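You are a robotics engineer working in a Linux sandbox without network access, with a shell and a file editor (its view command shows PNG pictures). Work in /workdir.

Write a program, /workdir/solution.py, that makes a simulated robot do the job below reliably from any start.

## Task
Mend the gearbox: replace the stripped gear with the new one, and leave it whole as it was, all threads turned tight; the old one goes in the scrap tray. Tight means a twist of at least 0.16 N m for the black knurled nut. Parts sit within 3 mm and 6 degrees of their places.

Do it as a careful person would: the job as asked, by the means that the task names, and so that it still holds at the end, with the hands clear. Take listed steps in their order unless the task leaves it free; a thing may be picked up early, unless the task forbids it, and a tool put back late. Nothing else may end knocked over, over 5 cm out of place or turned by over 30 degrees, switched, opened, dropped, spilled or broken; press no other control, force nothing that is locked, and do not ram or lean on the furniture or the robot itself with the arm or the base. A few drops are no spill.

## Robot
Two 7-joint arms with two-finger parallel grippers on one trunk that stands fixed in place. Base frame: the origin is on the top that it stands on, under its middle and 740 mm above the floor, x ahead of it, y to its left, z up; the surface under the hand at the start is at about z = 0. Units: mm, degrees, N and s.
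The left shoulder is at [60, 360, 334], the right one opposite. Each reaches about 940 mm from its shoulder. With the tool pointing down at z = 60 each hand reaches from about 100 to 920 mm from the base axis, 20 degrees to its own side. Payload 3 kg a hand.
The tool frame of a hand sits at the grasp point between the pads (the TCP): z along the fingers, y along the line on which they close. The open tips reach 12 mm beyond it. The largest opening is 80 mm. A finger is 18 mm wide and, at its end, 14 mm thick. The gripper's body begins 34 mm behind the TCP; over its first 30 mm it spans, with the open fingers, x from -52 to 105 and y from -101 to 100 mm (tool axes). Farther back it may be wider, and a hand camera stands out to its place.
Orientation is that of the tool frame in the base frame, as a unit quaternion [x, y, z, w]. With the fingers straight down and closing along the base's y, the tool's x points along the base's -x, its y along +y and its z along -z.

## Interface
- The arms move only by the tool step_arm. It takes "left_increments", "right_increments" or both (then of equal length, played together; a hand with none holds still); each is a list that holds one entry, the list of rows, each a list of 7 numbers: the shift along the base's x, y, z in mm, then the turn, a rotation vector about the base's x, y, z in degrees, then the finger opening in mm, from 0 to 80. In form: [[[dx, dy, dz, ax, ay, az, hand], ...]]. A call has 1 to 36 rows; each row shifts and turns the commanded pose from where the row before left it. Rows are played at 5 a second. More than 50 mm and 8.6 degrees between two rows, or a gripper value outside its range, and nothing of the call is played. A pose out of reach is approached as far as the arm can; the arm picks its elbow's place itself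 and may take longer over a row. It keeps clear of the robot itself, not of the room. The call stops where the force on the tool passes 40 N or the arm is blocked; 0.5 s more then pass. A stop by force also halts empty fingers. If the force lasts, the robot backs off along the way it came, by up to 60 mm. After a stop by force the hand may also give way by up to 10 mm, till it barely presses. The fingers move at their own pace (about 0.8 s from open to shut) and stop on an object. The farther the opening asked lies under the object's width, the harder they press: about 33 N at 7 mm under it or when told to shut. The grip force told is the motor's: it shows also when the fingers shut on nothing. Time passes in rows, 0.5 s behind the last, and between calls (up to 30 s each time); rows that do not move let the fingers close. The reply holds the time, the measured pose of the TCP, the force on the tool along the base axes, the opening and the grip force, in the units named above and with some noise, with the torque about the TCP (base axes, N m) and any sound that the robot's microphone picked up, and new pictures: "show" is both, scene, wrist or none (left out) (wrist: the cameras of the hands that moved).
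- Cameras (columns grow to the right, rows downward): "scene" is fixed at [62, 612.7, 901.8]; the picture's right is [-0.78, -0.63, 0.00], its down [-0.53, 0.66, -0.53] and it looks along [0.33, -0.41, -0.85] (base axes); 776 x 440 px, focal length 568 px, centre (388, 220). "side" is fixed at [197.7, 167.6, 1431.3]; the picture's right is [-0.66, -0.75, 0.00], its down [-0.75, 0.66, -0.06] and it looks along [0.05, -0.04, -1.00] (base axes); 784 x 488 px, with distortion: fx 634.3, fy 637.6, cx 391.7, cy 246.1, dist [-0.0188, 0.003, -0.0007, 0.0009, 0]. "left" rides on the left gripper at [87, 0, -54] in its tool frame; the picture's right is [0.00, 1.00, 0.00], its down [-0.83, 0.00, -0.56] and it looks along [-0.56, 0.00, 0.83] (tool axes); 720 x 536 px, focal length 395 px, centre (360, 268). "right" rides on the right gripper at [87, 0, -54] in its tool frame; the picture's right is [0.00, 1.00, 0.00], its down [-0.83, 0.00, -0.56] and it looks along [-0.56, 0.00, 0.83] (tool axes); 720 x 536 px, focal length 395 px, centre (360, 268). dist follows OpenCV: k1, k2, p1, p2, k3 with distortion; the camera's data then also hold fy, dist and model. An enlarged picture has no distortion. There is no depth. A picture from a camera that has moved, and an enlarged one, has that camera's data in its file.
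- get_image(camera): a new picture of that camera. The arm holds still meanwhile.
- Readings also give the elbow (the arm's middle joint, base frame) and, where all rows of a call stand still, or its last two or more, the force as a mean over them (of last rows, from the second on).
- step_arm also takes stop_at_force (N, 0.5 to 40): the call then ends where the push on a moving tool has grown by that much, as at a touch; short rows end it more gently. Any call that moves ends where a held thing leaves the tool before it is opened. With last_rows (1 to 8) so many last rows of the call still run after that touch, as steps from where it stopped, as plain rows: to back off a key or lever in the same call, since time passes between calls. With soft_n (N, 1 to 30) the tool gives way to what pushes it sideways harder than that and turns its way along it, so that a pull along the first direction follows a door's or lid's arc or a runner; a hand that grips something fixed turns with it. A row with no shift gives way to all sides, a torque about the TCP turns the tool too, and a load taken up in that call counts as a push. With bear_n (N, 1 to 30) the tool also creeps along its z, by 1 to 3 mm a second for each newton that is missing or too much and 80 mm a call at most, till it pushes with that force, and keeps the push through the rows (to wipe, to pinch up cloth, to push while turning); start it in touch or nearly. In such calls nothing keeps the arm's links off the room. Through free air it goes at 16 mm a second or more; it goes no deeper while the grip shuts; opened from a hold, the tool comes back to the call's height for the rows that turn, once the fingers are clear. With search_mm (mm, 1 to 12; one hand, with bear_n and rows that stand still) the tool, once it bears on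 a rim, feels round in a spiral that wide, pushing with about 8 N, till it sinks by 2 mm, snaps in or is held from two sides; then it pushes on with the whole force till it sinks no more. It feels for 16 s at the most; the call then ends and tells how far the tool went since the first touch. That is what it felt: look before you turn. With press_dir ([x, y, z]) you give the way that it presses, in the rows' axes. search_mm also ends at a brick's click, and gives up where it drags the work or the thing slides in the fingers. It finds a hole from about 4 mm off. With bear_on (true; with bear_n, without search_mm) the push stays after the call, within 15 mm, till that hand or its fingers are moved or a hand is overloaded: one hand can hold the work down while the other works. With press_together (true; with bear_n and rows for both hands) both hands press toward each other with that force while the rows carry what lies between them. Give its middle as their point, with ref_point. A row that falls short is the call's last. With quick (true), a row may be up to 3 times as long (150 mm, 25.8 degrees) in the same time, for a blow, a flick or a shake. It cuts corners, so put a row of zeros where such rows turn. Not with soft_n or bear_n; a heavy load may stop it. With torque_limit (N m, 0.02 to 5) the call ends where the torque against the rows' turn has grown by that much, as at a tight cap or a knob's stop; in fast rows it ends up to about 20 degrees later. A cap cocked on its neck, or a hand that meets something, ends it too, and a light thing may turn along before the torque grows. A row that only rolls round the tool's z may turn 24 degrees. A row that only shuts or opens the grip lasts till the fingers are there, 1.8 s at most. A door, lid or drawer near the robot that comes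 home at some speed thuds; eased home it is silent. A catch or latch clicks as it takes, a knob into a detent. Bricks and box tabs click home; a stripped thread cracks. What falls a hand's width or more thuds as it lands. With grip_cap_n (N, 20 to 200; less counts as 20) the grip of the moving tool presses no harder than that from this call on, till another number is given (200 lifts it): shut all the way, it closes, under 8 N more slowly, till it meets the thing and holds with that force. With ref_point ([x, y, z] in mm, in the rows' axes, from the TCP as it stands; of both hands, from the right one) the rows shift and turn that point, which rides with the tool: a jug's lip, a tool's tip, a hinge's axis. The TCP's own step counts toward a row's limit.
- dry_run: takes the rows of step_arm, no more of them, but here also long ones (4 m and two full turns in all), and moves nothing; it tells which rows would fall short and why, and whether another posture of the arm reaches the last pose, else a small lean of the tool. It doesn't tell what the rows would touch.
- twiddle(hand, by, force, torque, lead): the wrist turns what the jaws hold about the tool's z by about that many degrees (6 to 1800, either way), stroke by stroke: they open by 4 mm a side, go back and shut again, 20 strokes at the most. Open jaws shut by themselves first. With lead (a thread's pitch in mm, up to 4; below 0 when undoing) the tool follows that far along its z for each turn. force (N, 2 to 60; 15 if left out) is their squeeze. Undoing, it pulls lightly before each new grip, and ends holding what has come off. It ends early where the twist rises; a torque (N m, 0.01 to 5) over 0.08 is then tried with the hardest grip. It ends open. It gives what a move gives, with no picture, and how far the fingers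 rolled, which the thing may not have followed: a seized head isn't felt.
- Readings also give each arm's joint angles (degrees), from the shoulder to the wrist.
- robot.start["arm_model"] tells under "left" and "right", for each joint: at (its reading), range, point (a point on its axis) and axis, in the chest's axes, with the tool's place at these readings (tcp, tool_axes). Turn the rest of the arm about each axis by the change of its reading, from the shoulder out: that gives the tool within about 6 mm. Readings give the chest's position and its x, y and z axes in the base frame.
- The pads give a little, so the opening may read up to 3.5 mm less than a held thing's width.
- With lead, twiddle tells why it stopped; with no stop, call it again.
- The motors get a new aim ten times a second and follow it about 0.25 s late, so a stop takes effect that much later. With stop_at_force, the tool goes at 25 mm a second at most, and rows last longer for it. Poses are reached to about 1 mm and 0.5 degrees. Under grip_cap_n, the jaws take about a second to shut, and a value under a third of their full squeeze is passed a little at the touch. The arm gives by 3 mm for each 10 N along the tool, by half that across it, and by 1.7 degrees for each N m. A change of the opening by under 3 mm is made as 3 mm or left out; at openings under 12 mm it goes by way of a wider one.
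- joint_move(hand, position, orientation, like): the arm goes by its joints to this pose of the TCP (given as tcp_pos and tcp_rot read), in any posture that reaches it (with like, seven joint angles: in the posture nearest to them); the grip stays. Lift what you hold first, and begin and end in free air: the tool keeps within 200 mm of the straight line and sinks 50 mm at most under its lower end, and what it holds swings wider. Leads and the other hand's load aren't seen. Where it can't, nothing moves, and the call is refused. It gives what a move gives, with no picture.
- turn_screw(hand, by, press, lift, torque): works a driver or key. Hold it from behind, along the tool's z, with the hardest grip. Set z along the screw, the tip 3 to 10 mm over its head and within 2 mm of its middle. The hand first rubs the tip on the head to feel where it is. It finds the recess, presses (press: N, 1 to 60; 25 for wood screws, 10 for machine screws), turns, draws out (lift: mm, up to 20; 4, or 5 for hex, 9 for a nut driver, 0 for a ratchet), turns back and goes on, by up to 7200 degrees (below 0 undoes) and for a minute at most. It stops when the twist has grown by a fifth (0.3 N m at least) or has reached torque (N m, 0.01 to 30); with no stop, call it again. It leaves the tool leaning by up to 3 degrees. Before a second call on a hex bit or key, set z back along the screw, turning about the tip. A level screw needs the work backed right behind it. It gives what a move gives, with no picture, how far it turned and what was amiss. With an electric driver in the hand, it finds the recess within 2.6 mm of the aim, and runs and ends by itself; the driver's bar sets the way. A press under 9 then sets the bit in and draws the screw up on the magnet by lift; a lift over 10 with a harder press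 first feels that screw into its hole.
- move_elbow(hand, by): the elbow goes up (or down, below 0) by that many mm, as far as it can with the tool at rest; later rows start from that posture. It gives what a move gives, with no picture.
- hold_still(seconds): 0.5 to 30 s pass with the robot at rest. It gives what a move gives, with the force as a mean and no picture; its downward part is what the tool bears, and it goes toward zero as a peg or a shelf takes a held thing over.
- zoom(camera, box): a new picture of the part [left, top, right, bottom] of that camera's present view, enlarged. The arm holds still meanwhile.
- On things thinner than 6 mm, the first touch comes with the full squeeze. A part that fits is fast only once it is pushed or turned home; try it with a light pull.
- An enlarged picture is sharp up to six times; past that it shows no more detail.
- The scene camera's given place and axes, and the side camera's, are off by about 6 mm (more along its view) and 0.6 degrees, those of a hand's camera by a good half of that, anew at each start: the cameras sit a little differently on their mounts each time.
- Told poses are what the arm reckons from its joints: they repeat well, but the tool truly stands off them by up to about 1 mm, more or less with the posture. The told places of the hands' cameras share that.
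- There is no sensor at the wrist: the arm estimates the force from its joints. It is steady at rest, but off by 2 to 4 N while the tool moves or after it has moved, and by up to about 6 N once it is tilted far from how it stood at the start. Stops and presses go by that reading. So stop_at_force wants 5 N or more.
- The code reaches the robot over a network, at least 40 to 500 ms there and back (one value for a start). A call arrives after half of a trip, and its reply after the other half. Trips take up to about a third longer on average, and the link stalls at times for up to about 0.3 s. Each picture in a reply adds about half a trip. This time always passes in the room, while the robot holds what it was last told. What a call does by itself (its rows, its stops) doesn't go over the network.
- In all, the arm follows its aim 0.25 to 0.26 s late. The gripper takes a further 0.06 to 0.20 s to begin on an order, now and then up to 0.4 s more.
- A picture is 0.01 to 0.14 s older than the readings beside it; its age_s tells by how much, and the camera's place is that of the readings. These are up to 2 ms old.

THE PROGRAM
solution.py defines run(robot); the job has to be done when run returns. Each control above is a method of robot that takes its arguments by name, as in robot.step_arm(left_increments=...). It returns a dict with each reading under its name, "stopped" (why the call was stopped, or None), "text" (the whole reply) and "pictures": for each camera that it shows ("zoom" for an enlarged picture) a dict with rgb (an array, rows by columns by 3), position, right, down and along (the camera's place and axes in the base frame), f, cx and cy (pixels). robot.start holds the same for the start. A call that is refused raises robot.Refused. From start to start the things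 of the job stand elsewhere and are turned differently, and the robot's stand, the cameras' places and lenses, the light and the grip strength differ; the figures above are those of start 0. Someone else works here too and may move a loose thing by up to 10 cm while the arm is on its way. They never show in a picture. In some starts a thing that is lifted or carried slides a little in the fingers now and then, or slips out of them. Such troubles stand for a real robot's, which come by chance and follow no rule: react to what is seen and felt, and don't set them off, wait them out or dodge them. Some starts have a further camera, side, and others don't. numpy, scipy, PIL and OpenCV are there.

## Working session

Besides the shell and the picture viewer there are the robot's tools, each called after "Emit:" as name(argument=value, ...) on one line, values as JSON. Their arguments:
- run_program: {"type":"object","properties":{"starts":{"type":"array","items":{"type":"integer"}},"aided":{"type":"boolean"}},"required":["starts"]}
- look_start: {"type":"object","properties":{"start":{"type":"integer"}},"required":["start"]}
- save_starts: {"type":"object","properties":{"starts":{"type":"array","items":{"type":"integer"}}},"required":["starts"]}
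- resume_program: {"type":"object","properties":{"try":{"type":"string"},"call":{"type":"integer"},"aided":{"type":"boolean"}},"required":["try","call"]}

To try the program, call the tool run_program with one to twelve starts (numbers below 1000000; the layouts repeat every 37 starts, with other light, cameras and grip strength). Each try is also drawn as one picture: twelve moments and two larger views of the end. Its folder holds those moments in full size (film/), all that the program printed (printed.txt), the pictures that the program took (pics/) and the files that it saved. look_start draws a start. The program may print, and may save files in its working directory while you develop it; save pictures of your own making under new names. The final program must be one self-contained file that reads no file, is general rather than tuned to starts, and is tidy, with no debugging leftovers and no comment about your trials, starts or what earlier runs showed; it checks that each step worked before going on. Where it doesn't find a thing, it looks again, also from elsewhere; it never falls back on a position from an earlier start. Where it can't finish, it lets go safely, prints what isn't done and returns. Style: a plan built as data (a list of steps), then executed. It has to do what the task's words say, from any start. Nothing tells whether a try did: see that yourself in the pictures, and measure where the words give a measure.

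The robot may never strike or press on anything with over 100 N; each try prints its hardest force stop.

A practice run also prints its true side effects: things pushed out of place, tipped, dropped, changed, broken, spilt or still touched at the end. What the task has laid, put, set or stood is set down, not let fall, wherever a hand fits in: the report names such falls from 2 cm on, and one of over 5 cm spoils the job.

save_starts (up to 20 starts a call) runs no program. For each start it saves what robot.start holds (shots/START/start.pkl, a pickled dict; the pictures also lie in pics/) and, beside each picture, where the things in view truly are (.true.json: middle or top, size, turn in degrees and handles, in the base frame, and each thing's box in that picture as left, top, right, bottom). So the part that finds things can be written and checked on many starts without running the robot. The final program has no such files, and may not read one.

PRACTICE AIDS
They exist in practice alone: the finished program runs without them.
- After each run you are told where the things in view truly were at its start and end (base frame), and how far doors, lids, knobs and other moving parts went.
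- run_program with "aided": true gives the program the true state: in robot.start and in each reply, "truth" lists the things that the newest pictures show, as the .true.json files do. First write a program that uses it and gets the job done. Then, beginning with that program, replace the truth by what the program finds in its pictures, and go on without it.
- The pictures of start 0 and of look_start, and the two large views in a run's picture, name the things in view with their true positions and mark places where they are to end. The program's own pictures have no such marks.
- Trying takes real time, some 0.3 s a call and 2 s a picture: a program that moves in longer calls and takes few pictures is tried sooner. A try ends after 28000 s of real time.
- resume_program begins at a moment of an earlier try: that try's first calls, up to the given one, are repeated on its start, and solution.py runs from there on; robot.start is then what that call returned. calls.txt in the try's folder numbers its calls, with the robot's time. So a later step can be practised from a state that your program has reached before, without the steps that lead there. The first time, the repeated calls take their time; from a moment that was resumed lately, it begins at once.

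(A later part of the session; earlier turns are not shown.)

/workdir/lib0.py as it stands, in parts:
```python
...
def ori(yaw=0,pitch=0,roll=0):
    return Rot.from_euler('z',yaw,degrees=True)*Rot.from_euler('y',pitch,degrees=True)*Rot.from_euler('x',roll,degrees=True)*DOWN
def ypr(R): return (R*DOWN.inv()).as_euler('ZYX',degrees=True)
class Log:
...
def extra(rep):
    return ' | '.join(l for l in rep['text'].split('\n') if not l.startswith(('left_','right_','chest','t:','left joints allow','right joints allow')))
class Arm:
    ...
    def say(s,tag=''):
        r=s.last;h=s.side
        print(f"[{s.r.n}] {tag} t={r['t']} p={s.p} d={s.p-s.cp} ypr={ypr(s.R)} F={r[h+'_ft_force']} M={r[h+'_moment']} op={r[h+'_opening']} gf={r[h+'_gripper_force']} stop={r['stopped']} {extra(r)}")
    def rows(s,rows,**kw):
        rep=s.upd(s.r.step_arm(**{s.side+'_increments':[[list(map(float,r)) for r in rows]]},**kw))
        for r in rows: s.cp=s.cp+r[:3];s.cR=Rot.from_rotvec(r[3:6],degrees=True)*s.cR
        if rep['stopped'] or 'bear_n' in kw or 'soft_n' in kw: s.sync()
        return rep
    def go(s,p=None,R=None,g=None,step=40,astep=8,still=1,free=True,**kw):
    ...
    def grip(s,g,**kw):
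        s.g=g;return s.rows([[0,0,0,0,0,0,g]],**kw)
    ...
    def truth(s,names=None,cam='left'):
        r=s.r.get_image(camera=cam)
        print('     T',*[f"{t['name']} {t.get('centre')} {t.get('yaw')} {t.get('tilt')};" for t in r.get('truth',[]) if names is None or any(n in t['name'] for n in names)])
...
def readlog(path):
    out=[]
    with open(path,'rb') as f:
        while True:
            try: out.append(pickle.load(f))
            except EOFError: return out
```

Emit:
resume_program(try="004_start0", call=21, aided=true)

```text
start 0: the program ran to its end; ended at 470 s after 148 calls; force stops 4, the hardest at 45 N; side effects: none; picture: runs/006_start0/film.png
truly, at the start (base frame, mm): gearbox frame middle [377.0, 104.0, 72.0], turned -70.0 degrees; blue gear middle [362.0, 146.0, 85.0], turned -70.0 degrees; new gear middle [242.0, 415.0, 21.0], turned -9.0 degrees; green gear middle [382.0, 90.0, 103.0], turned -70.0 degrees; yellow output gear middle [392.0, 62.0, 119.0], turned -70.0 degrees; clear gear cover middle [377.0, 104.0, 120.0], turned -70.0 degrees; black knurled nut middle [349.0, 182.0, 132.0], turned -70.0 degrees; black knurled nut middle [405.0, 26.0, 132.0], turned -70.0 degrees; stripped gear middle [372.0, 118.0, 94.0], turned -70.0 degrees; scrap top [416.0, -145.0, 16.0], turned -90.0 degrees; gearbox repair leaflet middle [618.0, 189.0, 133.0], turned -89.0 degrees; scrap tray middle [416.0, -145.0, 25.0], turned -90.0 degrees; gearbox repair kit board middle [350.0, 150.0, 6.0], turned -90.0 degrees
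truly, at the end (base frame, mm): gearbox frame middle [353.0, 305.0, 80.0], turned -91.0 degrees; blue gear middle [355.0, 350.0, 92.0], turned -91.0 degrees; new gear middle [242.0, 415.0, 21.0], turned -9.0 degrees; green gear middle [358.0, 290.0, 111.0], turned -91.0 degrees; yellow output gear middle [360.0, 260.0, 126.0], turned -90.0 degrees; clear gear cover middle [360.0, 305.0, 127.0], turned -90.0 degrees; black knurled nut middle [305.0, 295.0, 21.0], turned -72.0 degrees; black knurled nut middle [361.0, 222.0, 139.0], turned -86.0 degrees; stripped gear middle [357.0, 320.0, 102.0], turned -91.0 degrees; scrap top [416.0, -145.0, 16.0], turned -90.0 degrees; gearbox repair kit board middle [350.0, 150.0, 6.0], turned -90.0 degrees; gearbox repair leaflet middle [618.0, 189.0, 133.0], turned -89.0 degrees; yellow cloth middle [310.0, -348.0, 20.0], its own corners [[200.0, -310.0, 1.0], [305.0, -362.0, 1.0], [354.0, -429.0, 1.0], [317.0, -285.0, 1.0]], 20% lying open; scrap tray middle [416.0, -145.0, 24.0], turned -90.0 degrees
pped gear [357.0, 320.0, 102.0] -91.0 10;
[132] at t=446.4 p=[371.2 119.8 101.8] d=[ 0.02  0.75 -0.15] ypr=[-69.8   -0.36  -0.31] F=[-1.6, 1.4, 0.0] M=[-0.15, -0.24, 0.2] op=62.3 gf=0.1 stop=None stops so far: 4, the hardest at 45 N
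[133] stripped t=447.9 p=[371.1 119.8 101.7] d=[-0.08  0.75 -0.25] ypr=[-69.8   -0.36  -0.31] F=[-1.6, 1.3, 0.0] M=[-0.15, -0.23, 0.2] op=0.0 gf=25.6 stop=None stops so far: 4, the hardest at 45 N
[134] lift t=449.9 p=[371.  119.9 111.7] d=[-0.18  0.85 -0.25] ypr=[-69.8   -0.36  -0.31] F=[-0.7, 0.4, -2.2] M=[-0.25, -0.22, -0.08] op=0.0 gf=25.5 stop=None stops so far: 4, the hardest at 45 N
[135] lift t=451.9 p=[371.2 120.3 122. ] d=[0.02 1.25 0.05] ypr=[-69.89  -0.26  -0.38] F=[-0.2, 0.7, -2.4] M=[-0.22, 0.08, -0.1] op=0.0 gf=25.5 stop=None stops so far: 4, the hardest at 45 N
[136] lift t=453.8 p=[371.5 120.2 131.7] d=[ 0.32  1.15 -0.25] ypr=[-69.89  -0.36  -0.31] F=[-1.6, 0.4, -0.9] M=[-0.14, -0.16, -0.17] op=0.0 gf=25.6 stop=None stops so far: 4, the hardest at 45 N
[137] lift t=455.7 p=[371.6 120.2 141.6] d=[ 0.42  1.15 -0.35] ypr=[-69.8   -0.36  -0.31] F=[-0.4, 2.0, -0.4] M=[-0.37, -0.17, -0.11] op=0.0 gf=26.1 stop=None stops so far: 4, the hardest at 45 N
     T stripped gear [357.0, 320.0, 102.0] -91.0 10;
[142] down stripped t=462.6 p=[282.7 246.1 170.1] d=[ 12.7 -13.9 145.1] ypr=[-88.22   0.58  -0.72] F=[0.7, 0.3, 0.0] M=[-0.06, -0.01, 0.15] op=0.0 gf=26.0 stop=None left hand out of reach, approached as far as the arm can: row 7 (row 7: joint 2, 4 at its end (1 is at the shoulder); short by 3.0 mm and 0.0 degrees) | stops so far: 4, the hardest at 45 N
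[143] open t=464.2 p=[282.7 246.1 170.1] d=[ 12.7 -13.9 145.1] ypr=[-88.22   0.58  -0.56] F=[0.7, 0.3, 0.0] M=[-0.06, -0.03, 0.14] op=61.4 gf=0.1 stop=None stops so far: 4, the hardest at 45 N
     T stripped gear [357.0, 320.0, 102.0] -91.0 10;
     T gearbox frame [353.0, 305.0, 80.0] -91.0 10; blue gear [355.0, 350.0, 92.0] -91.0 10; new gear [242.0, 415.0, 21.0] -9.0 0; green gear [358.0, 290.0, 111.0] -91.0 10; yellow output gear [360.0, 260.0, 126.0] -90.0 10; clear gear cover [360.0, 305.0, 127.0] -90.0 10; black knurled nut [305.0, 295.0, 21.0] -72.0 9; black knurled nut [361.0, 222.0, 139.0] -86.0 10; stripped gear [357.0, 320.0, 102.0] -91.0 10; scrap None -90.0 None; gearbox repair kit board [350.0, 150.0, 6.0] -90.0 0; gearbox repair leaflet [618.0, 189.0, 133.0] -89.0 0; yellow cloth [310.0, -348.0, 20.0] None None; scrap tray [416.0, -145.0, 24.0] -90.0 0;
```

```bash
cd /workdir; cat $(ls -d runs/* | tail -1)/printed.txt | cut -c1-260
```

```text
     T black knurled nut [304.0, 294.0, 184.0] -70.0 0; black knurled nut [405.0, 27.0, 132.0] -70.0 0;
[6] down nut t=223.2 p=[304.7 294.2 189.9] d=[ 14.7 -35.8 167.9] ypr=[-62.67  -0.2    0.12] F=[0.8, 1.8, -1.1] M=[-0.24, 0.04, -0.1] op=26.0 gf=31.4 stop=None 
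[7] open t=224.3 p=[304.7 294.2 189.9] d=[ 14.7 -35.8 167.9] ypr=[-62.67  -0.2    0.12] F=[0.8, 1.7, -1.0] M=[-0.23, 0.04, -0.08] op=45.1 gf=0.1 stop=None heard: thud
     T black knurled nut [304.0, 294.0, 20.0] -72.0 0; black knurled nut [405.0, 27.0, 132.0] -70.0 0;
[13] grip t=233.7 p=[413.2   6.1 234.1] d=[  7.45 -18.02  84.09] ypr=[-151.15    0.05    0.25] F=[-0.9, 0.3, -0.6] M=[-0.03, -0.1, 0.05] op=0.0 gf=19.3 stop=None 
[14] turn t=236.8 p=[413.3   5.8 235.5] d=[  7.55 -18.32  84.82] ypr=[89.19  0.16 -0.  ] F=[-0.4, 0.7, -0.4] M=[-0.17, -0.3, -0.23] op=0.0 gf=19.1 stop=None 
[15] pull t=238.3 p=[413.5   6.1 237.1] d=[  7.75 -18.02  84.42] ypr=[89.03  0.16  0.32] F=[0.0, 1.3, -0.4] M=[-0.34, -0.22, -0.04] op=0.0 gf=19.3 stop=None 
[19] grip t=245.0 p=[413.5   5.7 234.7] d=[  7.75 -18.42  84.02] ypr=[-151.18    0.19    0.17] F=[-0.1, 0.7, 0.1] M=[-0.2, -0.09, -0.17] op=0.0 gf=25.9 stop=None 
[20] turn t=248.2 p=[413.1   5.9 236.7] d=[  7.35 -18.22  85.35] ypr=[89.43  0.08  0.08] F=[-1.2, 1.2, -1.0] M=[-0.18, -0.17, -0.02] op=0.0 gf=25.9 stop=None 
[21] pull t=249.8 p=[412.8   5.9 237.9] d=[  7.05 -18.22  84.55] ypr=[88.87  0.08  0.08] F=[-1.8, 0.9, -2.3] M=[-0.24, -0.37, -0.04] op=0.0 gf=25.8 stop=None 
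[25] grip t=256.5 p=[412.9   5.8 235.6] d=[  7.15 -18.32  84.25] ypr=[-150.93    0.19    0.17] F=[0.2, 1.2, 0.0] M=[-0.36, -0.24, -0.03] op=0.0 gf=25.6 stop=None 
[26] turn t=259.6 p=[413.4   6.1 237.1] d=[  7.65 -18.02  85.09] ypr=[89.35  0.08  0.24] F=[0.2, 0.0, -2.3] M=[-0.02, 0.0, -0.08] op=0.0 gf=25.1 stop=None 
[27] pull t=261.2 p=[413.5   6.1 239.1] d=[  7.75 -18.02  85.09] ypr=[88.79  0.25  0.24] F=[0.0, -0.4, -2.3] M=[0.01, -0.08, -0.11] op=0.0 gf=26.2 stop=None 
[31] grip t=268.1 p=[413.7   6.  237.2] d=[  7.95 -18.12  85.19] ypr=[-151.04   -0.03    0.11] F=[-0.6, 1.0, -0.1] M=[-0.35, 0.09, 0.0] op=0.0 gf=26.0 stop=None 
[32] turn t=271.2 p=[412.9   5.8 238.5] d=[  7.15 -18.32  85.82] ypr=[89.35 -0.   -0.16] F=[-1.1, -0.4, -1.4] M=[-0.15, -0.26, -0.04] op=0.0 gf=26.0 stop=None 
[33] pull t=272.7 p=[412.8   5.9 240.6] d=[  7.05 -18.22  85.92] ypr=[88.87 -0.   -0.16] F=[-0.9, -0.9, -1.4] M=[0.01, -0.14, -0.19] op=0.0 gf=25.9 stop=None 
[37] grip t=279.7 p=[413.3   5.7 238.8] d=[  7.55 -18.42  86.12] ypr=[-151.15    0.08    0.14] F=[-0.4, 1.6, -2.8] M=[-0.2, -0.21, -0.01] op=0.0 gf=25.5 stop=None 
[38] turn t=282.8 p=[413.7   6.7 239.5] d=[  7.95 -17.42  86.15] ypr=[89.27 -0.16  0.  ] F=[0.3, 0.9, -2.1] M=[-0.15, -0.19, -0.04] op=0.0 gf=25.9 stop=None 
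[39] pull t=284.3 p=[413.4   6.3 241.5] d=[  7.65 -17.82  86.15] ypr=[88.87 -0.08  0.08] F=[0.5, 0.7, -1.2] M=[-0.16, 0.13, -0.24] op=0.0 gf=25.8 stop=None 
[43] grip t=291.0 p=[413.4   5.9 239.4] d=[  7.65 -18.22  86.05] ypr=[-151.18   -0.06    0.22] F=[0.1, 2.4, 0.8] M=[-0.31, -0.03, -0.18] op=0.0 gf=25.6 stop=None 
[44] turn t=294.3 p=[413.5   6.1 240.7] d=[  7.75 -18.02  86.69] ypr=[89.35  0.33  0.16] F=[0.4, 0.6, -2.0] M=[-0.27, -0.17, -0.14] op=0.0 gf=25.1 stop=None 
[45] pull t=295.8 p=[413.3   6.1 242.8] d=[  7.55 -18.02  86.79] ypr=[89.03  0.33  0.16] F=[-0.3, -0.3, -1.9] M=[-0.2, -0.04, -0.23] op=0.0 gf=25.8 stop=None 
[49] grip t=302.5 p=[412.9   6.1 240.7] d=[  7.15 -18.02  86.69] ypr=[-150.93   -0.11   -0.03] F=[-1.3, 2.2, -0.7] M=[-0.31, -0.24, -0.06] op=0.0 gf=25.2 stop=None 
[50] turn t=305.7 p=[413.6   6.  242.2] d=[  7.85 -18.12  87.52] ypr=[89.11  0.    0.32] F=[0.9, -1.1, -0.1] M=[0.02, 0.1, -0.17] op=0.0 gf=24.9 stop=None 
[51] pull t=307.2 p=[413.5   6.1 244. ] d=[  7.75 -18.02  87.32] ypr=[88.87  0.    0.32] F=[0.3, -1.0, -1.0] M=[-0.11, -0.08, 0.01] op=0.0 gf=25.8 stop=None 
[55] grip t=313.9 p=[413.4   5.9 241.8] d=[  7.65 -18.22  87.12] ypr=[-151.18    0.08    0.14] F=[-0.1, 0.9, -0.8] M=[-0.13, 0.02, 0.1] op=0.0 gf=25.8 stop=None 
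[56] turn t=317.2 p=[413.    6.1 243.1] d=[  7.25 -18.02  87.75] ypr=[89.35  0.    0.  ] F=[-1.6, 1.4, 0.0] M=[-0.32, -0.23, -0.06] op=0.0 gf=25.6 stop=None 
[57] pull t=318.7 p=[413.1   6.4 245.6] d=[  7.35 -17.72  88.25] ypr=[89.03  0.    0.  ] F=[-1.6, 0.9, 0.6] M=[0.01, -0.3, 0.07] op=0.0 gf=25.5 stop=None 
[61] grip t=325.6 p=[413.2   6.3 243.4] d=[  7.45 -17.82  88.05] ypr=[-151.29    0.22    0.06] F=[-0.6, 1.0, -0.2] M=[-0.12, -0.08, -0.15] op=0.0 gf=25.9 stop=None 
[62] turn t=328.7 p=[413.4   6.1 244.1] d=[  7.65 -18.02  88.09] ypr=[89.35  0.16  0.16] F=[0.3, 0.3, -1.0] M=[-0.11, 0.03, -0.17] op=0.0 gf=25.7 stop=None 
[63] pull t=330.2 p=[413.7   6.5 246.2] d=[  7.95 -17.62  88.19] ypr=[88.87  0.16  0.16] F=[0.2, 0.3, -1.9] M=[-0.17, -0.21, -0.23] op=0.0 gf=25.4 stop=None 
     T black knurled nut [304.0, 294.0, 20.0] -72.0 0; black knurled nut [405.0, 27.0, 132.0] -70.0 0;
     T gearbox frame [376.0, 105.0, 72.0] -70.0 0; black knurled nut [304.0, 294.0, 20.0] -72.0 0; black knurled nut [405.0, 27.0, 132.0] -70.0 0;
     T black knurled nut [304.0, 294.0, 20.0] -72.0 0; black knurled nut [405.0, 27.0, 132.0] -70.0 0;
[72] down nut t=346.0 p=[346.4 466.7  86.8] d=[  6.4 -13.3  64.8] ypr=[-84.     0.32   0.18] F=[0.9, 0.5, -0.2] M=[-0.15, -0.13, 0.24] op=0.0 gf=25.3 stop=None 
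[73] open t=347.6 p=[346.4 466.7  86.8] d=[  6.4 -13.3  64.8] ypr=[-84.     0.32   0.18] F=[0.9, 0.6, -0.1] M=[-0.15, -0.11, 0.25] op=45.3 gf=0.1 stop=None 
     T black knurled nut [304.0, 294.0, 20.0] -72.0 0; black knurled nut [405.0, 27.0, 132.0] -70.0 0;
     T gearbox frame [376.0, 105.0, 72.0] -70.0 0; clear gear cover [376.0, 105.0, 120.0] -70.0 0;
[80] cover t=356.9 p=[380.7  94.7 175.9] d=[ 4.11 -9.33 47.5 ] ypr=[-65.92  -0.13   0.22] F=[0.2, 0.5, -1.0] M=[-0.16, -0.27, 0.13] op=0.0 gf=25.5 stop=None 
[81] lift t=358.5 p=[380.8  94.9 181. ] d=[ 4.21 -9.13 47.6 ] ypr=[-65.92  -0.13   0.22] F=[0.3, 0.3, -1.3] M=[-0.29, -0.11, -0.12] op=0.0 gf=25.6 stop=None 
[82] lift t=360.0 p=[380.4  95.1 186.2] d=[ 3.81 -8.93 47.8 ] ypr=[-65.92  -0.13   0.22] F=[-0.7, 1.1, -1.0] M=[-0.13, -0.1, -0.2] op=0.0 gf=25.9 stop=None 
[83] lift t=361.5 p=[380.6  95.3 191. ] d=[ 4.01 -8.73 47.6 ] ypr=[-65.92  -0.13   0.22] F=[-0.9, 1.4, 0.2] M=[-0.24, -0.18, -0.21] op=0.0 gf=25.6 stop=None 
[84] lift t=363.1 p=[380.8  95.1 196. ] d=[ 4.21 -8.93 47.6 ] ypr=[-65.92  -0.13   0.22] F=[-0.9, 0.2, 0.0] M=[-0.16, 0.06, -0.15] op=0.0 gf=25.7 stop=None 
     T clear gear cover [376.0, 105.0, 120.0] -70.0 0;
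[89] down cover t=371.5 p=[433.7 393.1  60.9] d=[ 3.7 -6.9 39.9] ypr=[-86.6   -0.     0.16] F=[0.9, 1.0, 0.2] M=[-0.06, -0.07, -0.06] op=0.0 gf=25.6 stop=None 
[90] open t=373.2 p=[433.7 393.1  60.9] d=[ 3.7 -6.9 39.9] ypr=[-86.6   -0.     0.16] F=[0.9, 1.0, 0.3] M=[-0.05, -0.06, -0.08] op=61.9 gf=0.1 stop=None 
     T clear gear cover [376.0, 105.0, 120.0] -70.0 0;
     T gearbox frame [376.0, 105.0, 72.0] -70.0 0; yellow output gear [391.0, 62.0, 119.0] -70.0 0; yellow cloth [310.0, -348.0, 20.0] None None;
[96] at t=382.5 p=[394.2  56.6 165.1] d=[ 2.4  -5.55 32.55] ypr=[-67.25  -0.06   0.32] F=[1.1, 1.7, -1.1] M=[-0.21, 0.06, -0.08] op=34.7 gf=0.0 stop=None 
[97] yellow t=383.9 p=[394.1  56.6 165.1] d=[ 2.3  -5.55 32.55] ypr=[-67.25  -0.06   0.32] F=[1.1, 1.8, -1.0] M=[-0.22, 0.07, -0.09] op=0.0 gf=25.3 stop=None 
[98] lift t=385.9 p=[394.6  56.6 175.2] d=[ 2.8  -5.55 32.65] ypr=[-67.25  -0.06   0.32] F=[1.9, 1.6, -0.8] M=[-0.2, -0.18, -0.18] op=0.0 gf=26.0 stop=None 
[99] lift t=387.8 p=[394.3  56.4 185.1] d=[ 2.5  -5.75 32.55] ypr=[-67.25  -0.06   0.32] F=[0.8, -0.6, -1.2] M=[-0.1, -0.08, -0.22] op=0.0 gf=25.8 stop=None 
[100] lift t=389.8 p=[394.2  56.1 195.2] d=[ 2.4  -6.05 32.65] ypr=[-67.25  -0.06   0.32] F=[0.4, 1.5, 1.4] M=[-0.24, -0.1, 0.01] op=0.0 gf=25.7 stop=None 
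[101] lift t=391.7 p=[394.5  56.7 205.3] d=[ 2.7  -5.45 32.75] ypr=[-67.16  -0.22   0.29] F=[-0.6, 0.2, -1.2] M=[0.01, -0.41, -0.22] op=0.0 gf=25.7 stop=None 
     T yellow output gear [391.0, 62.0, 119.0] -70.0 0; yellow cloth [310.0, -348.0, 20.0] None None;
[106] down yellow t=400.1 p=[342.1 394.8  63.1] d=[ 2.1 -5.2 28.1] ypr=[-87.73   0.     0.  ] F=[0.2, 0.0, -0.7] M=[-0.13, -0.33, 0.36] op=0.0 gf=25.8 stop=None 
[107] open t=401.6 p=[342.2 394.8  63. ] d=[ 2.2 -5.2 28. ] ypr=[-87.73   0.     0.  ] F=[0.2, 0.0, -0.7] M=[-0.13, -0.33, 0.35] op=35.0 gf=0.0 stop=None 
     T yellow output gear [391.0, 62.0, 119.0] -70.0 0; yellow cloth [310.0, -348.0, 20.0] None None;
     T gearbox frame [376.0, 105.0, 72.0] -70.0 0; green gear [381.0, 91.0, 103.0] -70.0 0;
[113] at t=412.8 p=[384.2  85.8 128.5] d=[ 2.67 -4.64 23.66] ypr=[-67.82   0.03   0.25] F=[0.5, 0.2, -0.9] M=[0.02, 0.02, 0.21] op=62.1 gf=0.0 stop=None 
[114] green t=414.4 p=[383.4  85.7 128.7] d=[ 1.87 -4.74 23.86] ypr=[-67.98  -0.03   0.16] F=[0.0, 0.6, -0.9] M=[0.0, -0.03, 0.01] op=45.8 gf=32.8 stop=None 
[115] lift t=416.0 p=[383.3  85.7 128.8] d=[0. 0. 0.] ypr=[-68.49   0.06   0.09] F=[-0.5, 1.5, -0.5] M=[-0.11, -0.12, -0.13] op=45.5 gf=31.9 stop=stopped in row 4 (left hand): the force on the tool changed by as much as was asked; the commanded pose now lies o
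[116] lift t=417.4 p=[383.3  85.6 128.7] d=[0. 0. 0.] ypr=[-68.4    0.06   0.09] F=[0.1, 0.7, -1.0] M=[-0.43, -0.16, -0.17] op=45.5 gf=31.9 stop=stopped in row 4 (left hand): the force on the tool changed by as much as was asked; the commanded pose now lies on
[117] lift t=418.9 p=[383.5  85.6 128.8] d=[0. 0. 0.] ypr=[-68.4    0.22   0.13] F=[-0.5, 0.6, -1.1] M=[0.0, -0.1, -0.22] op=45.5 gf=32.8 stop=stopped in row 4 (left hand): the force on the tool changed by as much as was asked; the commanded pose now lies on t
[118] lift t=420.4 p=[383.6  85.6 128.7] d=[0. 0. 0.] ypr=[-68.4    0.22   0.13] F=[-0.6, 1.3, -0.9] M=[-0.31, -0.13, -0.21] op=45.5 gf=32.1 stop=stopped in row 4 (left hand): the force on the tool changed by as much as was asked; the commanded pose now lies o
     T green gear [342.0, 323.0, 130.0] -90.0 16;
[125] down green t=434.7 p=[345.5 312.3 140.4] d=[0. 0. 0.] ypr=[-91.11  -1.72  -1.52] F=[0.4, -1.9, -18.1] M=[-0.21, 0.01, -0.07] op=45.3 gf=31.7 stop=stopped in row 2 (left hand): the force on the tool changed by as much as was asked; the commanded pose now 
[126] open t=436.4 p=[346.3 312.5 141.2] d=[0.8 0.2 0.8] ypr=[-90.95  -1.47  -1.45] F=[2.1, -0.1, 1.8] M=[0.02, -0.22, -0.16] op=62.8 gf=0.7 stop=None stops so far: 3, the hardest at 45 N
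     T green gear [358.0, 290.0, 111.0] -91.0 10;
     T gearbox frame [353.0, 305.0, 80.0] -91.0 10; stripped gear [357.0, 320.0, 102.0] -91.0 10;
[132] at t=446.4 p=[371.2 119.8 101.8] d=[ 0.02  0.75 -0.15] ypr=[-69.8   -0.36  -0.31] F=[-1.6, 1.4, 0.0] M=[-0.15, -0.24, 0.2] op=62.3 gf=0.1 stop=None stops so far: 4, the hardest at 45 N
[133] stripped t=447.9 p=[371.1 119.8 101.7] d=[-0.08  0.75 -0.25] ypr=[-69.8   -0.36  -0.31] F=[-1.6, 1.3, 0.0] M=[-0.15, -0.23, 0.2] op=0.0 gf=25.6 stop=None stops so far: 4, the hardest at 45 N
[134] lift t=449.9 p=[371.  119.9 111.7] d=[-0.18  0.85 -0.25] ypr=[-69.8   -0.36  -0.31] F=[-0.7, 0.4, -2.2] M=[-0.25, -0.22, -0.08] op=0.0 gf=25.5 stop=None stops so far: 4, the hardest at 45 N
[135] lift t=451.9 p=[371.2 120.3 122. ] d=[0.02 1.25 0.05] ypr=[-69.89  -0.26  -0.38] F=[-0.2, 0.7, -2.4] M=[-0.22, 0.08, -0.1] op=0.0 gf=25.5 stop=None stops so far: 4, the hardest at 45 N
[136] lift t=453.8 p=[371.5 120.2 131.7] d=[ 0.32  1.15 -0.25] ypr=[-69.89  -0.36  -0.31] F=[-1.6, 0.4, -0.9] M=[-0.14, -0.16, -0.17] op=0.0 gf=25.6 stop=None stops so far: 4, the hardest at 45 N
[137] lift t=455.7 p=[371.6 120.2 141.6] d=[ 0.42  1.15 -0.35] ypr=[-69.8   -0.36  -0.31] F=[-0.4, 2.0, -0.4] M=[-0.37, -0.17, -0.11] op=0.0 gf=26.1 stop=None stops so far: 4, the hardest at 45 N
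     T stripped gear [357.0, 320.0, 102.0] -91.0 10;
[142] down stripped t=462.6 p=[282.7 246.1 170.1] d=[ 12.7 -13.9 145.1] ypr=[-88.22   0.58  -0.72] F=[0.7, 0.3, 0.0] M=[-0.06, -0.01, 0.15] op=0.0 gf=26.0 stop=None left hand out of reach, approached as far as the arm can: row 7 (row 7: joint 2, 4 at its end (
[143] open t=464.2 p=[282.7 246.1 170.1] d=[ 12.7 -13.9 145.1] ypr=[-88.22   0.58  -0.56] F=[0.7, 0.3, 0.0] M=[-0.06, -0.03, 0.14] op=61.4 gf=0.1 stop=None stops so far: 4, the hardest at 45 N
     T stripped gear [357.0, 320.0, 102.0] -91.0 10;
     T gearbox frame [353.0, 305.0, 80.0] -91.0 10; blue gear [355.0, 350.0, 92.0] -91.0 10; new gear [242.0, 415.0, 21.0] -9.0 0; green gear [358.0, 290.0, 111.0] -91.0 10; yellow output gear [360.0, 260.0, 126.0] -90.0 10; clear gear cover [360.0, 305.0, 127
```

```bash
cd /workdir; python3 - <<'E'
from lib0 import *
lg=readlog('runs/006_start0/log.pkl')
for i in (3,5,115,122,123,125):
    n,kw,r=lg[i];print(i,n,extra(r),r.get('left_joint angles'),r.get('left_tcp_pos'))
print(list(lg[3][2]))
E
python3 - <<'E'
import cv2
im=cv2.imread('/workdir/shots/10/pics/000_scene.png')[0:300,0:300]
im2=cv2.imread('/workdir/shots/11/pics/000_scene.png')[0:300,0:300]
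im3=cv2.imread('/workdir/shots/4/pics/000_scene.png')[0:300,0:300]
import numpy as np
cv2.imwrite('/workdir/v/a.png',cv2.resize(np.hstack([im,im2,im3]),None,fx=1.8,fy=1.8,interpolation=cv2.INTER_CUBIC))
E
```

```text
3 step_arm left hand out of reach, approached as far as the arm can: row 11 (row 11: the arm would meet the robot's body; short by 5.0 mm and 3.0 degrees) [-39.0, -86.3, 71.4, 173.8, 71.3, 88.3, -95.8] [304.7, 294.3, 189.1]
5 get_image taken None None
115 step_arm stopped in row 4 (left hand): the force on the tool changed by as much as was asked; the commanded pose now lies on the row's line, as far along as the tool got [-47.8, -58.2, 94.2, 145.4, 73.6, 62.0, -76.4] [383.3, 85.7, 128.8]
122 get_image taken None None
123 step_arm stops so far: 2, the hardest at 45 N | stopped in row 18 (left hand): the force on the tool passed its limit at 45 N (the readings are from after the stop); the commanded pose is now the measured one [-45.3, -44.8, 71.0, 170.9, 63.4, 49.6, -124.5] [342.1, 318.1, 141.0]
125 step_arm stops so far: 3, the hardest at 45 N | stopped in row 2 (left hand): the force on the tool changed by as much as was asked; the commanded pose now lies on the row's line, as far along as the tool got [-45.6, -42.9, 70.9, 169.9, 62.4, 49.2, -124.2] [345.5, 312.3, 140.4]
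['stopped', 'text', 't', 'left_tcp_pos', 'left_tcp_rot', 'left_ft_force', 'left_moment', 'left_opening', 'left_gripper_force', 'left_joint angles', 'left_elbow', 'left hand out of reach, approached as far as the arm can', 'right_tcp_pos', 'right_tcp_rot', 'right_ft_force', 'right_moment', 'right_opening', 'right_gripper_force', 'right_joint angles', 'right_elbow', "left joints allow a turn about the tool's z of", 'chest position', 'chest axes', 'truth', 'pictures']
```

View /workdir/v/a.png

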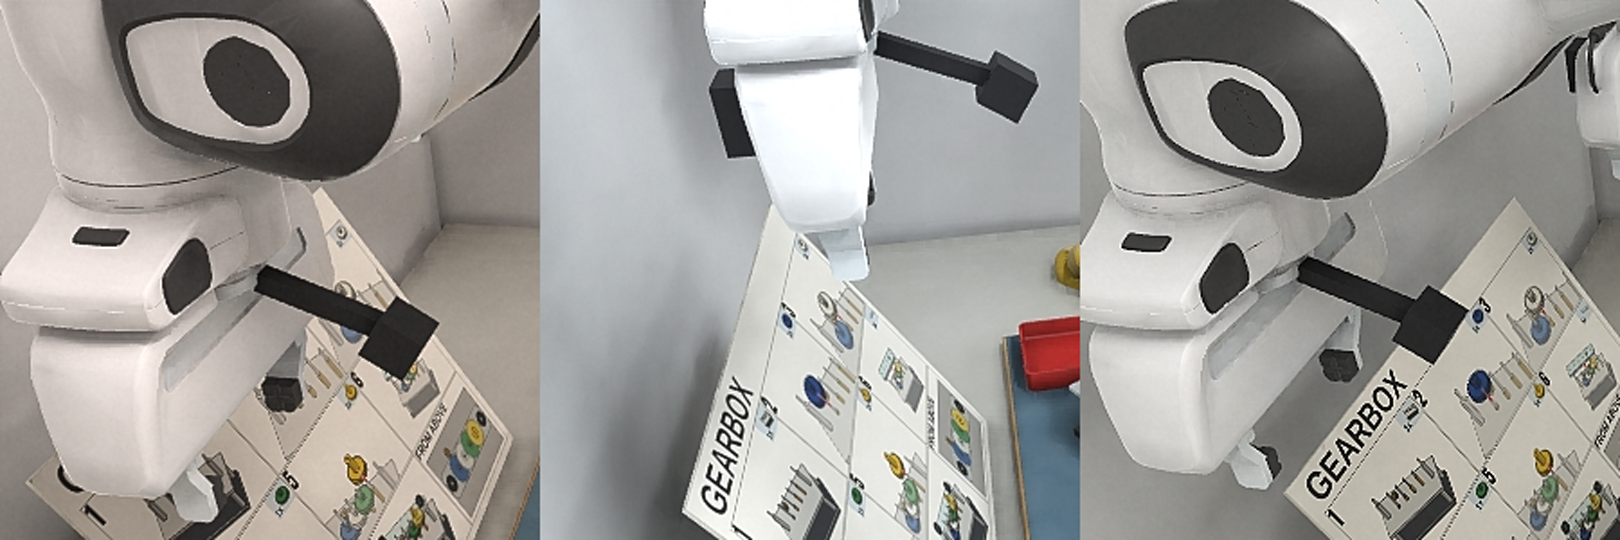

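```bash
cd /workdir
python3 - <<'E'
s=open('/workdir/lib0.py').read()
s=s.replace("        if rep['stopped'] or 'bear_n'","        if 'out of reach' in rep['text']: s.say('REACH');raise RuntimeError('reach')\n        if rep['stopped'] and 'stop_at_force' not in kw and 'torque_limit' not in kw and 'bear_n' not in kw: s.say('STOP');raise RuntimeError('stop')\n        if rep['stopped'] or 'bear_n'")
open('/workdir/lib0.py','w').write(s)
E
cat > solution.py <<'E'
import sys;sys.path.insert(0,'/workdir')
from lib0 import *
def run(robot):
    robot=Log(robot);T0=time.time()
    L=Arm(robot,'left');A=Arm(robot,'right')
    L.go([380,560,430]);L.say()
    A.go([330,0,430],ori(0,15),show='wrist');A.say()
    for tgt,R in [((242,415,25),ori(0)),((242,415,25),ori(90)),((242,415,190),ori(90)),((249,367,25),ori(90)),((242,415,25),ori(77,-10)),((242,450,25),ori(77,-20)),((300,-300,25),ori(0)),((320,-300,190),ori(0)),((480,300,25),ori(90))]:
        d=np.array(tgt)-A.cp;w=(R*A.cR.inv()).as_rotvec(degrees=True)
        r=robot.dry_run(right_increments=[[[d[0],d[1],0,*w,80],[0,0,d[2],0,0,0,80]]]);print(tgt,r['text'][:400])
    c=np.array([308,27,0.]);a=-106;u=np.array([np.cos(np.radians(a)),np.sin(np.radians(a)),0])
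    P=lambda x,z:c+u*x+[0,0,z]
    R=ori(a+180);RP=ori(90);Z=np.array([0,0,1.])
    for x,z,y in[(0,230,0),(0,230,180),(0,230,90),(0,190,90),(0,190,180),(0,190,0),(0,190,270)]:
        A.go(P(x,z),ori(a+90+y),show='wrist')
    def park(xy,z,op,name):
        A.go(A.cp*[1,1,0]+190*Z);A.go([*xy,190],RP);A.go([*xy,z+8])
        A.go([*xy,z-4],step=2,stop_at_force=5,free=False);A.say('down '+name)
        A.grip(op);A.say('open');A.go([*xy,70]);A.truth([name],'right');A.go([*xy,190])
    for x,xy in[(-83,(340,-180)),(83,(400,-160))]:
        q=P(x,0);az=np.degrees(np.arctan2(q[1]+360,q[0]-60));y0=a+30*np.ceil((az-105-a)/30)
        A.go(P(x,180),ori(y0+120),45);A.go(R=ori(y0));A.go(P(x,138));A.say('at')
        for i in range(10):
            A.grip(0);A.say('grip')
            A.rows([[0,0,22.5/360,0,0,22.5,0]]*12);A.say('turn')
            if i>5:
                A.rows([[0,0,0.7,0,0,0,0]]*2+[[0,0,0,0,0,0,0]]*2);A.say('pull');A.truth(['nut'],'right')
                if A.last['right_ft_force'][2]>-3.5 and i>7:break
                A.rows([[0,0,-1.4,0,0,0,0]])
            A.grip(38);A.rows([[0,0,0,0,0,-22.5,38]]*12)
        A.go(A.cp+[0,0,15],step=2,stop_at_force=7);A.say('up')
        if A.last['stopped']:return
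        A.truth(['nut','frame'],'right');park(xy,26,45,'nut');print('real',time.time()-T0)
    A.go(P(0,180),R,62);A.truth(['frame','cover'],'right');A.go(P(0,125));A.grip(0,show='wrist');A.say('cover')
    for i in range(4):
        A.go(A.cp+5*Z,step=2,free=False,stop_at_force=10);A.say('lift')
        if A.last['stopped']:return
    A.truth(['cover'],'right');park((420,280),25,62,'cover')
    for x,z,xy,zp,op,name in[(45,131,(330,330),39,35,'yellow'),(15,105,(330,260),25,62,'green'),(-15,99,(403,-270),30,62,'stripped')]:
        A.go(P(x,180),R,op);A.truth(['frame',name],'right');A.go(P(x,z),stop_at_force=8);A.say('at');A.grip(0,show='wrist');A.say(name)
        for i in range(4):
            A.go(A.cp+10*Z,step=2,free=False,stop_at_force=10);A.say('lift')
            if A.last['stopped']:return
        A.truth([name],'right');park(xy,zp,op,name)
    A.go(P(-15,180),R);A.truth(None,'right');print('real',time.time()-T0)
E
```

```text
(no output)
```

Emit:
run_program(starts=[1], aided=true)

```text
start 1: the program crashed; ended at 33 s after 17 calls; force stops 0; side effects: none; picture: runs/007_start1/film.png
truly, at the start (base frame, mm): gearbox frame middle [308.0, 27.0, 72.0], turned -106.0 degrees; blue gear middle [321.0, 70.0, 85.0], turned -106.0 degrees; new gear middle [228.0, 283.0, 21.0], turned -112.0 degrees; green gear middle [304.0, 13.0, 103.0], turned -106.0 degrees; yellow output gear middle [296.0, -16.0, 119.0], turned -106.0 degrees; clear gear cover middle [308.0, 27.0, 120.0], turned -106.0 degrees; black knurled nut middle [332.0, 107.0, 132.0], turned -106.0 degrees; black knurled nut middle [285.0, -53.0, 132.0], turned -106.0 degrees; stripped gear middle [313.0, 41.0, 94.0], turned -106.0 degrees; scrap top [403.0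, -270.0, 16.0], turned -90.0 degrees; gearbox repair leaflet middle [595.0, 18.0, 133.0], turned -91.0 degrees; scrap tray middle [403.0, -270.0, 25.0], turned -90.0 degrees; teal t-shirt middle [323.0, 527.0, 45.0], its own corners (two of the hem, then the upper outer ends) [[333.0, 521.0, 55.0], [339.0, 612.0, 1.0], [344.0, 543.0, 1.0], [203.0, 565.0, 1.0]], the middle of its top edge [288.0, 543.0, 4.0], 13% lying open; gearbox repair kit board middle [337.0, 24.0, 6.0], turned -90.0 degrees
truly, at the end (base frame, mm): gearbox frame middle [308.0, 27.0, 72.0], turned -106.0 degrees; blue gear middle [321.0, 70.0, 85.0], turned -106.0 degrees; new gear middle [228.0, 283.0, 21.0], turned -112.0 degrees; green gear middle [304.0, 13.0, 103.0], turned -106.0 degrees; yellow output gear middle [296.0, -16.0, 119.0], turned -106.0 degrees; clear gear cover middle [308.0, 27.0, 120.0], turned -106.0 degrees; black knurled nut middle [332.0, 107.0, 132.0], turned -106.0 degrees; black knurled nut middle [285.0, -53.0, 132.0], turned -106.0 degrees; stripped gear middle [313.0, 41.0, 94.0], turned -106.0 degrees; scrap top [403.0, -270.0, 16.0], turned -90.0 degrees; gearbox repair kit board middle [337.0, 24.0, 6.0], turned -90.0 degrees; gearbox repair leaflet middle [595.0, 18.0, 133.0], turned -91.0 degrees; scrap tray middle [403.0, -270.0, 25.0], turned -90.0 degrees; teal t-shirt middle [323.0, 527.0, 45.0], its own corners (two of the hem, then the upper outer ends) [[333.0, 521.0, 55.0], [339.0, 612.0, 1.0], [344.0, 543.0, 1.0], [203.0, 565.0, 1.0]], the middle of its top edge [288.0, 543.0, 4.0], 13% lying open
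; short by 68.0 mm and 3.0 degrees; no clear posture reaches the last pose from here)
(242, 415, 25) right hand would fall short: row 1, 2 (row 1: the arm is stretched; short by 75.0 mm and 16.0 degrees; no clear posture reaches the last pose from here)
(242, 415, 190) right hand would fall short: row 1, 2 (row 1: the arm is stretched; short by 75.0 mm and 16.0 degrees; no clear posture reaches the last pose from here; it does with the tool turned by [21.0, 21.0, 0.0] degrees about the base axes)
(249, 367, 25) right hand would fall short: row 1, 2 (row 1: the arm is stretched; short by 23.0 mm and 6.0 degrees; no clear posture reaches the last pose from here; it does with the tool turned by [21.0, 21.0, 0.0] degrees about the base axes)
(242, 415, 25) right hand would fall short: row 1, 2 (row 1: the arm would meet the other arm; short by 40.0 mm and 8.0 degrees; no clear posture reaches the last pose from here)
(242, 450, 25) right hand would fall short: row 1, 2 (row 1: the arm would meet the other arm; short by 43.0 mm and 8.0 degrees; no clear posture reaches the last pose from here)
(300, -300, 25) right hand would fall short: row 2 (row 2: the arm would meet the robot's body; short by 190.0 mm and 0.0 degrees; another posture of the arm reaches the last pose)
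(320, -300, 190) every row is in reach
(480, 300, 25) right hand would fall short: row 1, 2 (row 1: the arm is stretched; short by 52.0 mm and 14.0 degrees; another posture of the arm reaches the last pose)
[17] REACH t=32.8 p=[307.9  27.3 189.8] d=[-0.1  0.3 -0.2] ypr=[-43.07   0.04   0.11] F=[-1.8, -0.4, -1.5] M=[-0.02, -0.2, 0.25] op=80.0 gf=0.0 stop=None right hand out of reach, approached as far as the arm can: row 20 (row 20: joint 2, 7 at its end (1 is at the shoulder); short by 1.0 mm and 3.0 degrees) | head pan, tilt: [6.4, 62.5]
Traceback (most recent call last):
  File "solution.py", line 15, in run
    A.go(P(x,z),ori(a+90+y),show='wrist')
    ~~~~^^^^^^^^^^^^^^^^^^^^^^^^^^^^^^^^^
  File "/workdir/lib0.py", line 46, in go
    rep=s.rows(rows,**kw)
  File "/workdir/lib0.py", line 34, in rows
    if 'out of reach' in rep['text']: s.say('REACH');raise RuntimeError('reach')
                                                     ^^^^^^^^^^^^^^^^^^^^^^^^^^^
RuntimeError: reach
```

```bash
cd /workdir; cat $(ls -d runs/* | tail -1)/printed.txt | cut -c1-230 | awk '!(/ grip t=| turn t=/) || n++<14'
```

```text
[1]  t=2.5 p=[379.6 560.7 429.7] d=[-0.2   0.35 -0.15] ypr=[ 0.    0.   -0.11] F=[-0.6, 0.5, -2.1] M=[0.11, 0.01, -0.09] op=80.0 gf=0.3 stop=None head pan, tilt: [6.4, 62.5]
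[2]  t=5.2 p=[329.4   0.3 429.7] d=[-0.3   0.15 -0.15] ypr=[-0.25 15.17 -0.15] F=[-0.5, -0.9, -1.0] M=[-0.05, -0.07, 0.21] op=80.0 gf=0.0 stop=None head pan, tilt: [6.4, 62.5]
(242, 415, 25) right hand would fall short: row 1, 2 (row 1: the arm is stretched; short by 68.0 mm and 3.0 degrees; no clear posture reaches the last pose from here)
(242, 415, 25) right hand would fall short: row 1, 2 (row 1: the arm is stretched; short by 75.0 mm and 16.0 degrees; no clear posture reaches the last pose from here)
(242, 415, 190) right hand would fall short: row 1, 2 (row 1: the arm is stretched; short by 75.0 mm and 16.0 degrees; no clear posture reaches the last pose from here; it does with the tool turned by [21.0, 21.0, 0.0] degrees abo
(249, 367, 25) right hand would fall short: row 1, 2 (row 1: the arm is stretched; short by 23.0 mm and 6.0 degrees; no clear posture reaches the last pose from here; it does with the tool turned by [21.0, 21.0, 0.0] degrees about
(242, 415, 25) right hand would fall short: row 1, 2 (row 1: the arm would meet the other arm; short by 40.0 mm and 8.0 degrees; no clear posture reaches the last pose from here)
(242, 450, 25) right hand would fall short: row 1, 2 (row 1: the arm would meet the other arm; short by 43.0 mm and 8.0 degrees; no clear posture reaches the last pose from here)
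(300, -300, 25) right hand would fall short: row 2 (row 2: the arm would meet the robot's body; short by 190.0 mm and 0.0 degrees; another posture of the arm reaches the last pose)
(320, -300, 190) every row is in reach
(480, 300, 25) right hand would fall short: row 1, 2 (row 1: the arm is stretched; short by 52.0 mm and 14.0 degrees; another posture of the arm reaches the last pose)
[17] REACH t=32.8 p=[307.9  27.3 189.8] d=[-0.1  0.3 -0.2] ypr=[-43.07   0.04   0.11] F=[-1.8, -0.4, -1.5] M=[-0.02, -0.2, 0.25] op=80.0 gf=0.0 stop=None right hand out of reach, approached as far as the arm can: row 20 (row 20: j
Traceback (most recent call last):
  File "solution.py", line 15, in run
    A.go(P(x,z),ori(a+90+y),show='wrist')
    ~~~~^^^^^^^^^^^^^^^^^^^^^^^^^^^^^^^^^
  File "/workdir/lib0.py", line 46, in go
    rep=s.rows(rows,**kw)
  File "/workdir/lib0.py", line 34, in rows
    if 'out of reach' in rep['text']: s.say('REACH');raise RuntimeError('reach')
                                                     ^^^^^^^^^^^^^^^^^^^^^^^^^^^
RuntimeError: reach
```

```bash
cd /workdir; python3 - <<'E'
from lib0 import *
lg=readlog('runs/007_start1/log.pkl')
for i,(n,kw,r) in enumerate(lg):
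    if 'right_joint angles' in r: print(i,n,r['right_joint angles'],r['right_tcp_pos'],ypr(Rot.from_quat(r['right_tcp_rot'])),r['right_elbow'],r.get("right joints allow a turn about the tool's z of"))
print(lg[3][2])
print(lg[0][2]['arm_model']['right'])
E
cat > solution.py <<'E'
import sys;sys.path.insert(0,'/workdir')
from lib0 import *
def run(robot):
    robot=Log(robot);T0=time.time()
    L=Arm(robot,'left');A=Arm(robot,'right')
    def dry(H,tgt,R,zvia=190):
        d=np.array([tgt[0],tgt[1],zvia])-H.cp;w=(R*H.cR.inv()).as_rotvec(degrees=True)
        r=robot.dry_run(**{H.side+'_increments':[[[*map(float,d),*map(float,w),80],[0,0,float(tgt[2]-zvia),0,0,0,80]]]});return r['text'][:260].replace('hand would fall short','').replace('of the arm reaches the last pose','OK')
    L.go([330,700,400]);A.go([380,0,250],ori(60));A.say();print(A.last['right_joint angles'])
    for az in(50,75):
      for r in(700,720,740,760,780):
        for tilt in(0,15):
            p=(60+r*np.cos(np.radians(az)),-360+r*np.sin(np.radians(az)),25)
            print('R',az,r,tilt,dry(A,p,ori(az,-tilt),120))
    A.go([400,-250,250],ori(30))
    for r in(260,280,300,320,340):
        for yaw in(0,90):
            print('Rin',r,yaw,dry(A,(60+r*np.cos(.3),-360+r*np.sin(.3),25),ori(yaw)))
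    A.go([400,-450,400],ori(0));L.go([400,330,250],ori(0))
    for tgt in[(242,415),(228,283),(239,353),(249,367)]:
        for yaw,tilt in[(0,0),(-90,0),(0,15),(0,30),(-90,15)]:
            print('L',tgt,yaw,tilt,dry(L,(*tgt,25),ori(yaw,tilt),100))
    print(time.time()-T0)
E
```

```text
0 start [13.8, -10.2, 4.9, 129.4, 1.0, 60.7, 18.2] [522.7, -201.4, 337.6] [ 0.   -0.11  0.  ] [82.0, -347.1, 660.1] None
1 step_arm [13.8, -10.2, 4.9, 129.4, 1.0, 60.7, 18.2] [522.7, -201.3, 337.6] [ 0.   -0.11  0.  ] [82.0, -347.1, 660.1] None
2 step_arm [26.1, -14.5, 19.8, 117.7, 15.4, 87.3, 42.8] [329.4, 0.3, 429.7] [-0.25 15.17 -0.15] [43.9, -336.9, 659.0] [80.0, -250.0]
12 step_arm [25.6, -7.6, 31.9, 142.6, 5.8, 44.0, 68.7] [307.8, 27.3, 230.0] [-15.63   0.11  -0.02] [66.1, -309.1, 657.0] [50.0, -280.0]
13 step_arm [38.0, -6.6, 19.4, 142.5, 3.2, 44.0, -109.0] [308.0, 27.5, 229.5] [164.02  -0.08   0.24] [74.9, -312.8, 656.9] [230.0, -100.0]
14 step_arm [32.0, -7.2, 25.3, 142.7, 4.9, 43.8, -20.2] [308.4, 26.9, 230.4] [73.74 -0.21  0.28] [69.9, -312.1, 657.2] [140.0, -190.0]
15 step_arm [31.6, -1.9, 25.9, 144.5, 1.9, 37.2, -18.0] [307.8, 26.9, 189.7] [73.9  -0.21  0.27] [95.1, -295.9, 652.0] [130.0, -190.0]
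16 step_arm [33.2, -1.7, 24.1, 144.3, 1.3, 37.1, -107.6] [308.8, 27.1, 189.4] [163.9   -0.13  -0.1 ] [97.0, -295.8, 652.1] [220.0, -100.0]
17 step_arm [152.2, -98.8, -78.9, 137.0, -88.0, 103.9, -208.5] [307.9, 27.3, 189.8] [-43.07   0.04   0.11] [376.0, -434.9, 301.0] [330.0, 0.0]
{'stopped': None, 'text': 'right hand would fall short: row 1, 2 (row 1: the arm is stretched; short by 68.0 mm and 3.0 degrees; no clear posture reaches the last pose from here)', 'right hand would fall short': 'row 1, 2 (row 1: the arm is stretched; short by 68.0 mm and 3.0 degrees; no clear posture reaches the last pose from here)', 'truth': [{'name': 'gearbox frame', 'centre': [308.0, 27.0, 72.0], 'size': [200.0, 110.0, 121.0], 'yaw': -106.0, 'tilt': 0, 'foot_top_z': [12.0, 133.0]}, {'name': 'blue gear', 'centre': [321.0, 70.0, 85.0], 'size': [48.0, 47.0, 18.0], 'yaw': -106.0, 'tilt': 0, 'foot_top_z': [76.0, 94.0]}, {'name': 'new gear', 'centre': [228.0, 283.0, 21.0], 'size': [47.0, 48.0, 18.0], 'yaw': -112.0, 'tilt': 0, 'foot_top_z': [12.0, 30.0]}, {'name': 'green gear', 'centre': [304.0, 13.0, 103.0], 'size': [47.0, 48.0, 18.0], 'yaw': -106.0, 'tilt': 0, 'foot_top_z': [94.0, 112.0]}, {'name': 'yellow output gear', 'centre': [296.0, -16.0, 119.0], 'size': [47.0, 48.0, 30.0], 'yaw': -106.0, 'tilt': 0, 'foot_top_z': [104.0, 134.0]}, {'name': 'clear gear cover', 'centre': [308.0, 27.0, 120.0], 'size': [194.0, 46.0, 8.0], 'yaw': -106.0, 'tilt': 0, 'foot_top_z': [116.0, 124.0]}, {'name': 'black knurled nut', 'centre': [332.0, 107.0, 132.0], 'size': [27.0, 27.0, 16.0], 'yaw': -106.0, 'tilt': 0, 'foot_top_z': [124.0, 140.0]}, {'name': 'black knurled nut', 'centre': [285.0, -53.0, 132.0], 'size': [27.0, 27.0, 16.0], 'yaw': -106.0, 'tilt': 0, 'foot_top_z': [124.0, 140.0]}, {'name': 'stripped gear',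 'centre': [313.0, 41.0, 94.0], 'size': [47.0, 48.0, 18.0], 'yaw': -106.0, 'tilt': 0, 'foot_top_z': [85.0, 103.0]}, {'name': 'scrap', 'top': [403.0, -270.0, 16.0], 'size': [104.0, 104.0], 'yaw': -90.0}, {'name': 'teal t-shirt', 'centre': [323.0, 527.0, 45.0], 'corners': [[176.0, 525.0, 1.0], [332.0, 425.0, 90.0], [429.0, 555.0, 1.0], [324.0, 686.0, 2.0]], 'top_z': 133.0, 'own_corners': [[333.0, 521.0, 55.0], [339.0, 612.0, 1.0], [344.0, 543.0, 1.0], [203.0, 565.0, 1.0]], 'lies_open': 0.13, 'neck': [288.0, 543.0, 4.0]}, {'name': 'gearbox repair kit board', 'centre': [337.0, 24.0, 6.0], 'size': [740.0, 280.0, 12.0], 'yaw': -90.0, 'tilt': 0, 'foot_top_z': [0.0, 12.0]}, {'name': 'gearbox repair leaflet', 'centre': [595.0, 18.0, 133.0], 'size': [420.0, 193.0, 265.0], 'yaw': -91.0, 'tilt': 0, 'foot_top_z': [0.0, 265.0]}], 'pictures': {}}
{'at': [13.81, -10.23, 4.92, 129.36, 0.96, 60.74, 18.22], 'range': [[-164.0, 164.0], [-99.0, 99.0], [-164.0, 164.0], [6.0, 174.0], [-164.0, 164.0], [-33.0, 179.0], [-209.0, 119.0]], 'point': [[60.0, -360.0, 0.0], [60.0, -360.0, 0.0], [5.5, -373.4, 311.0], [82.4, -347.2, 325.6], [438.7, -228.8, 210.5], [438.7, -228.8, 210.5], [522.5, -201.4, 103.7]], 'axis': [[0.0, 0.0, 1.0], [-0.2386, 0.9711, 0.0], [-0.1725, -0.0424, 0.9841], [-0.3197, 0.9474, -0.0152], [0.8297, 0.2721, -0.4873], [-0.3119, 0.9501, -0.0006], [0.0018, -0.0001, -1.0]], 'slides': [False, False, False, False, False, False, False], 'tcp': [522.7, -201.4, 3.7], 'tool_axes': [[-1.0, 0.0007, -0.0018], [0.0007, 1.0, -0.0001], [0.0018, -0.0001, -1.0]]}
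```

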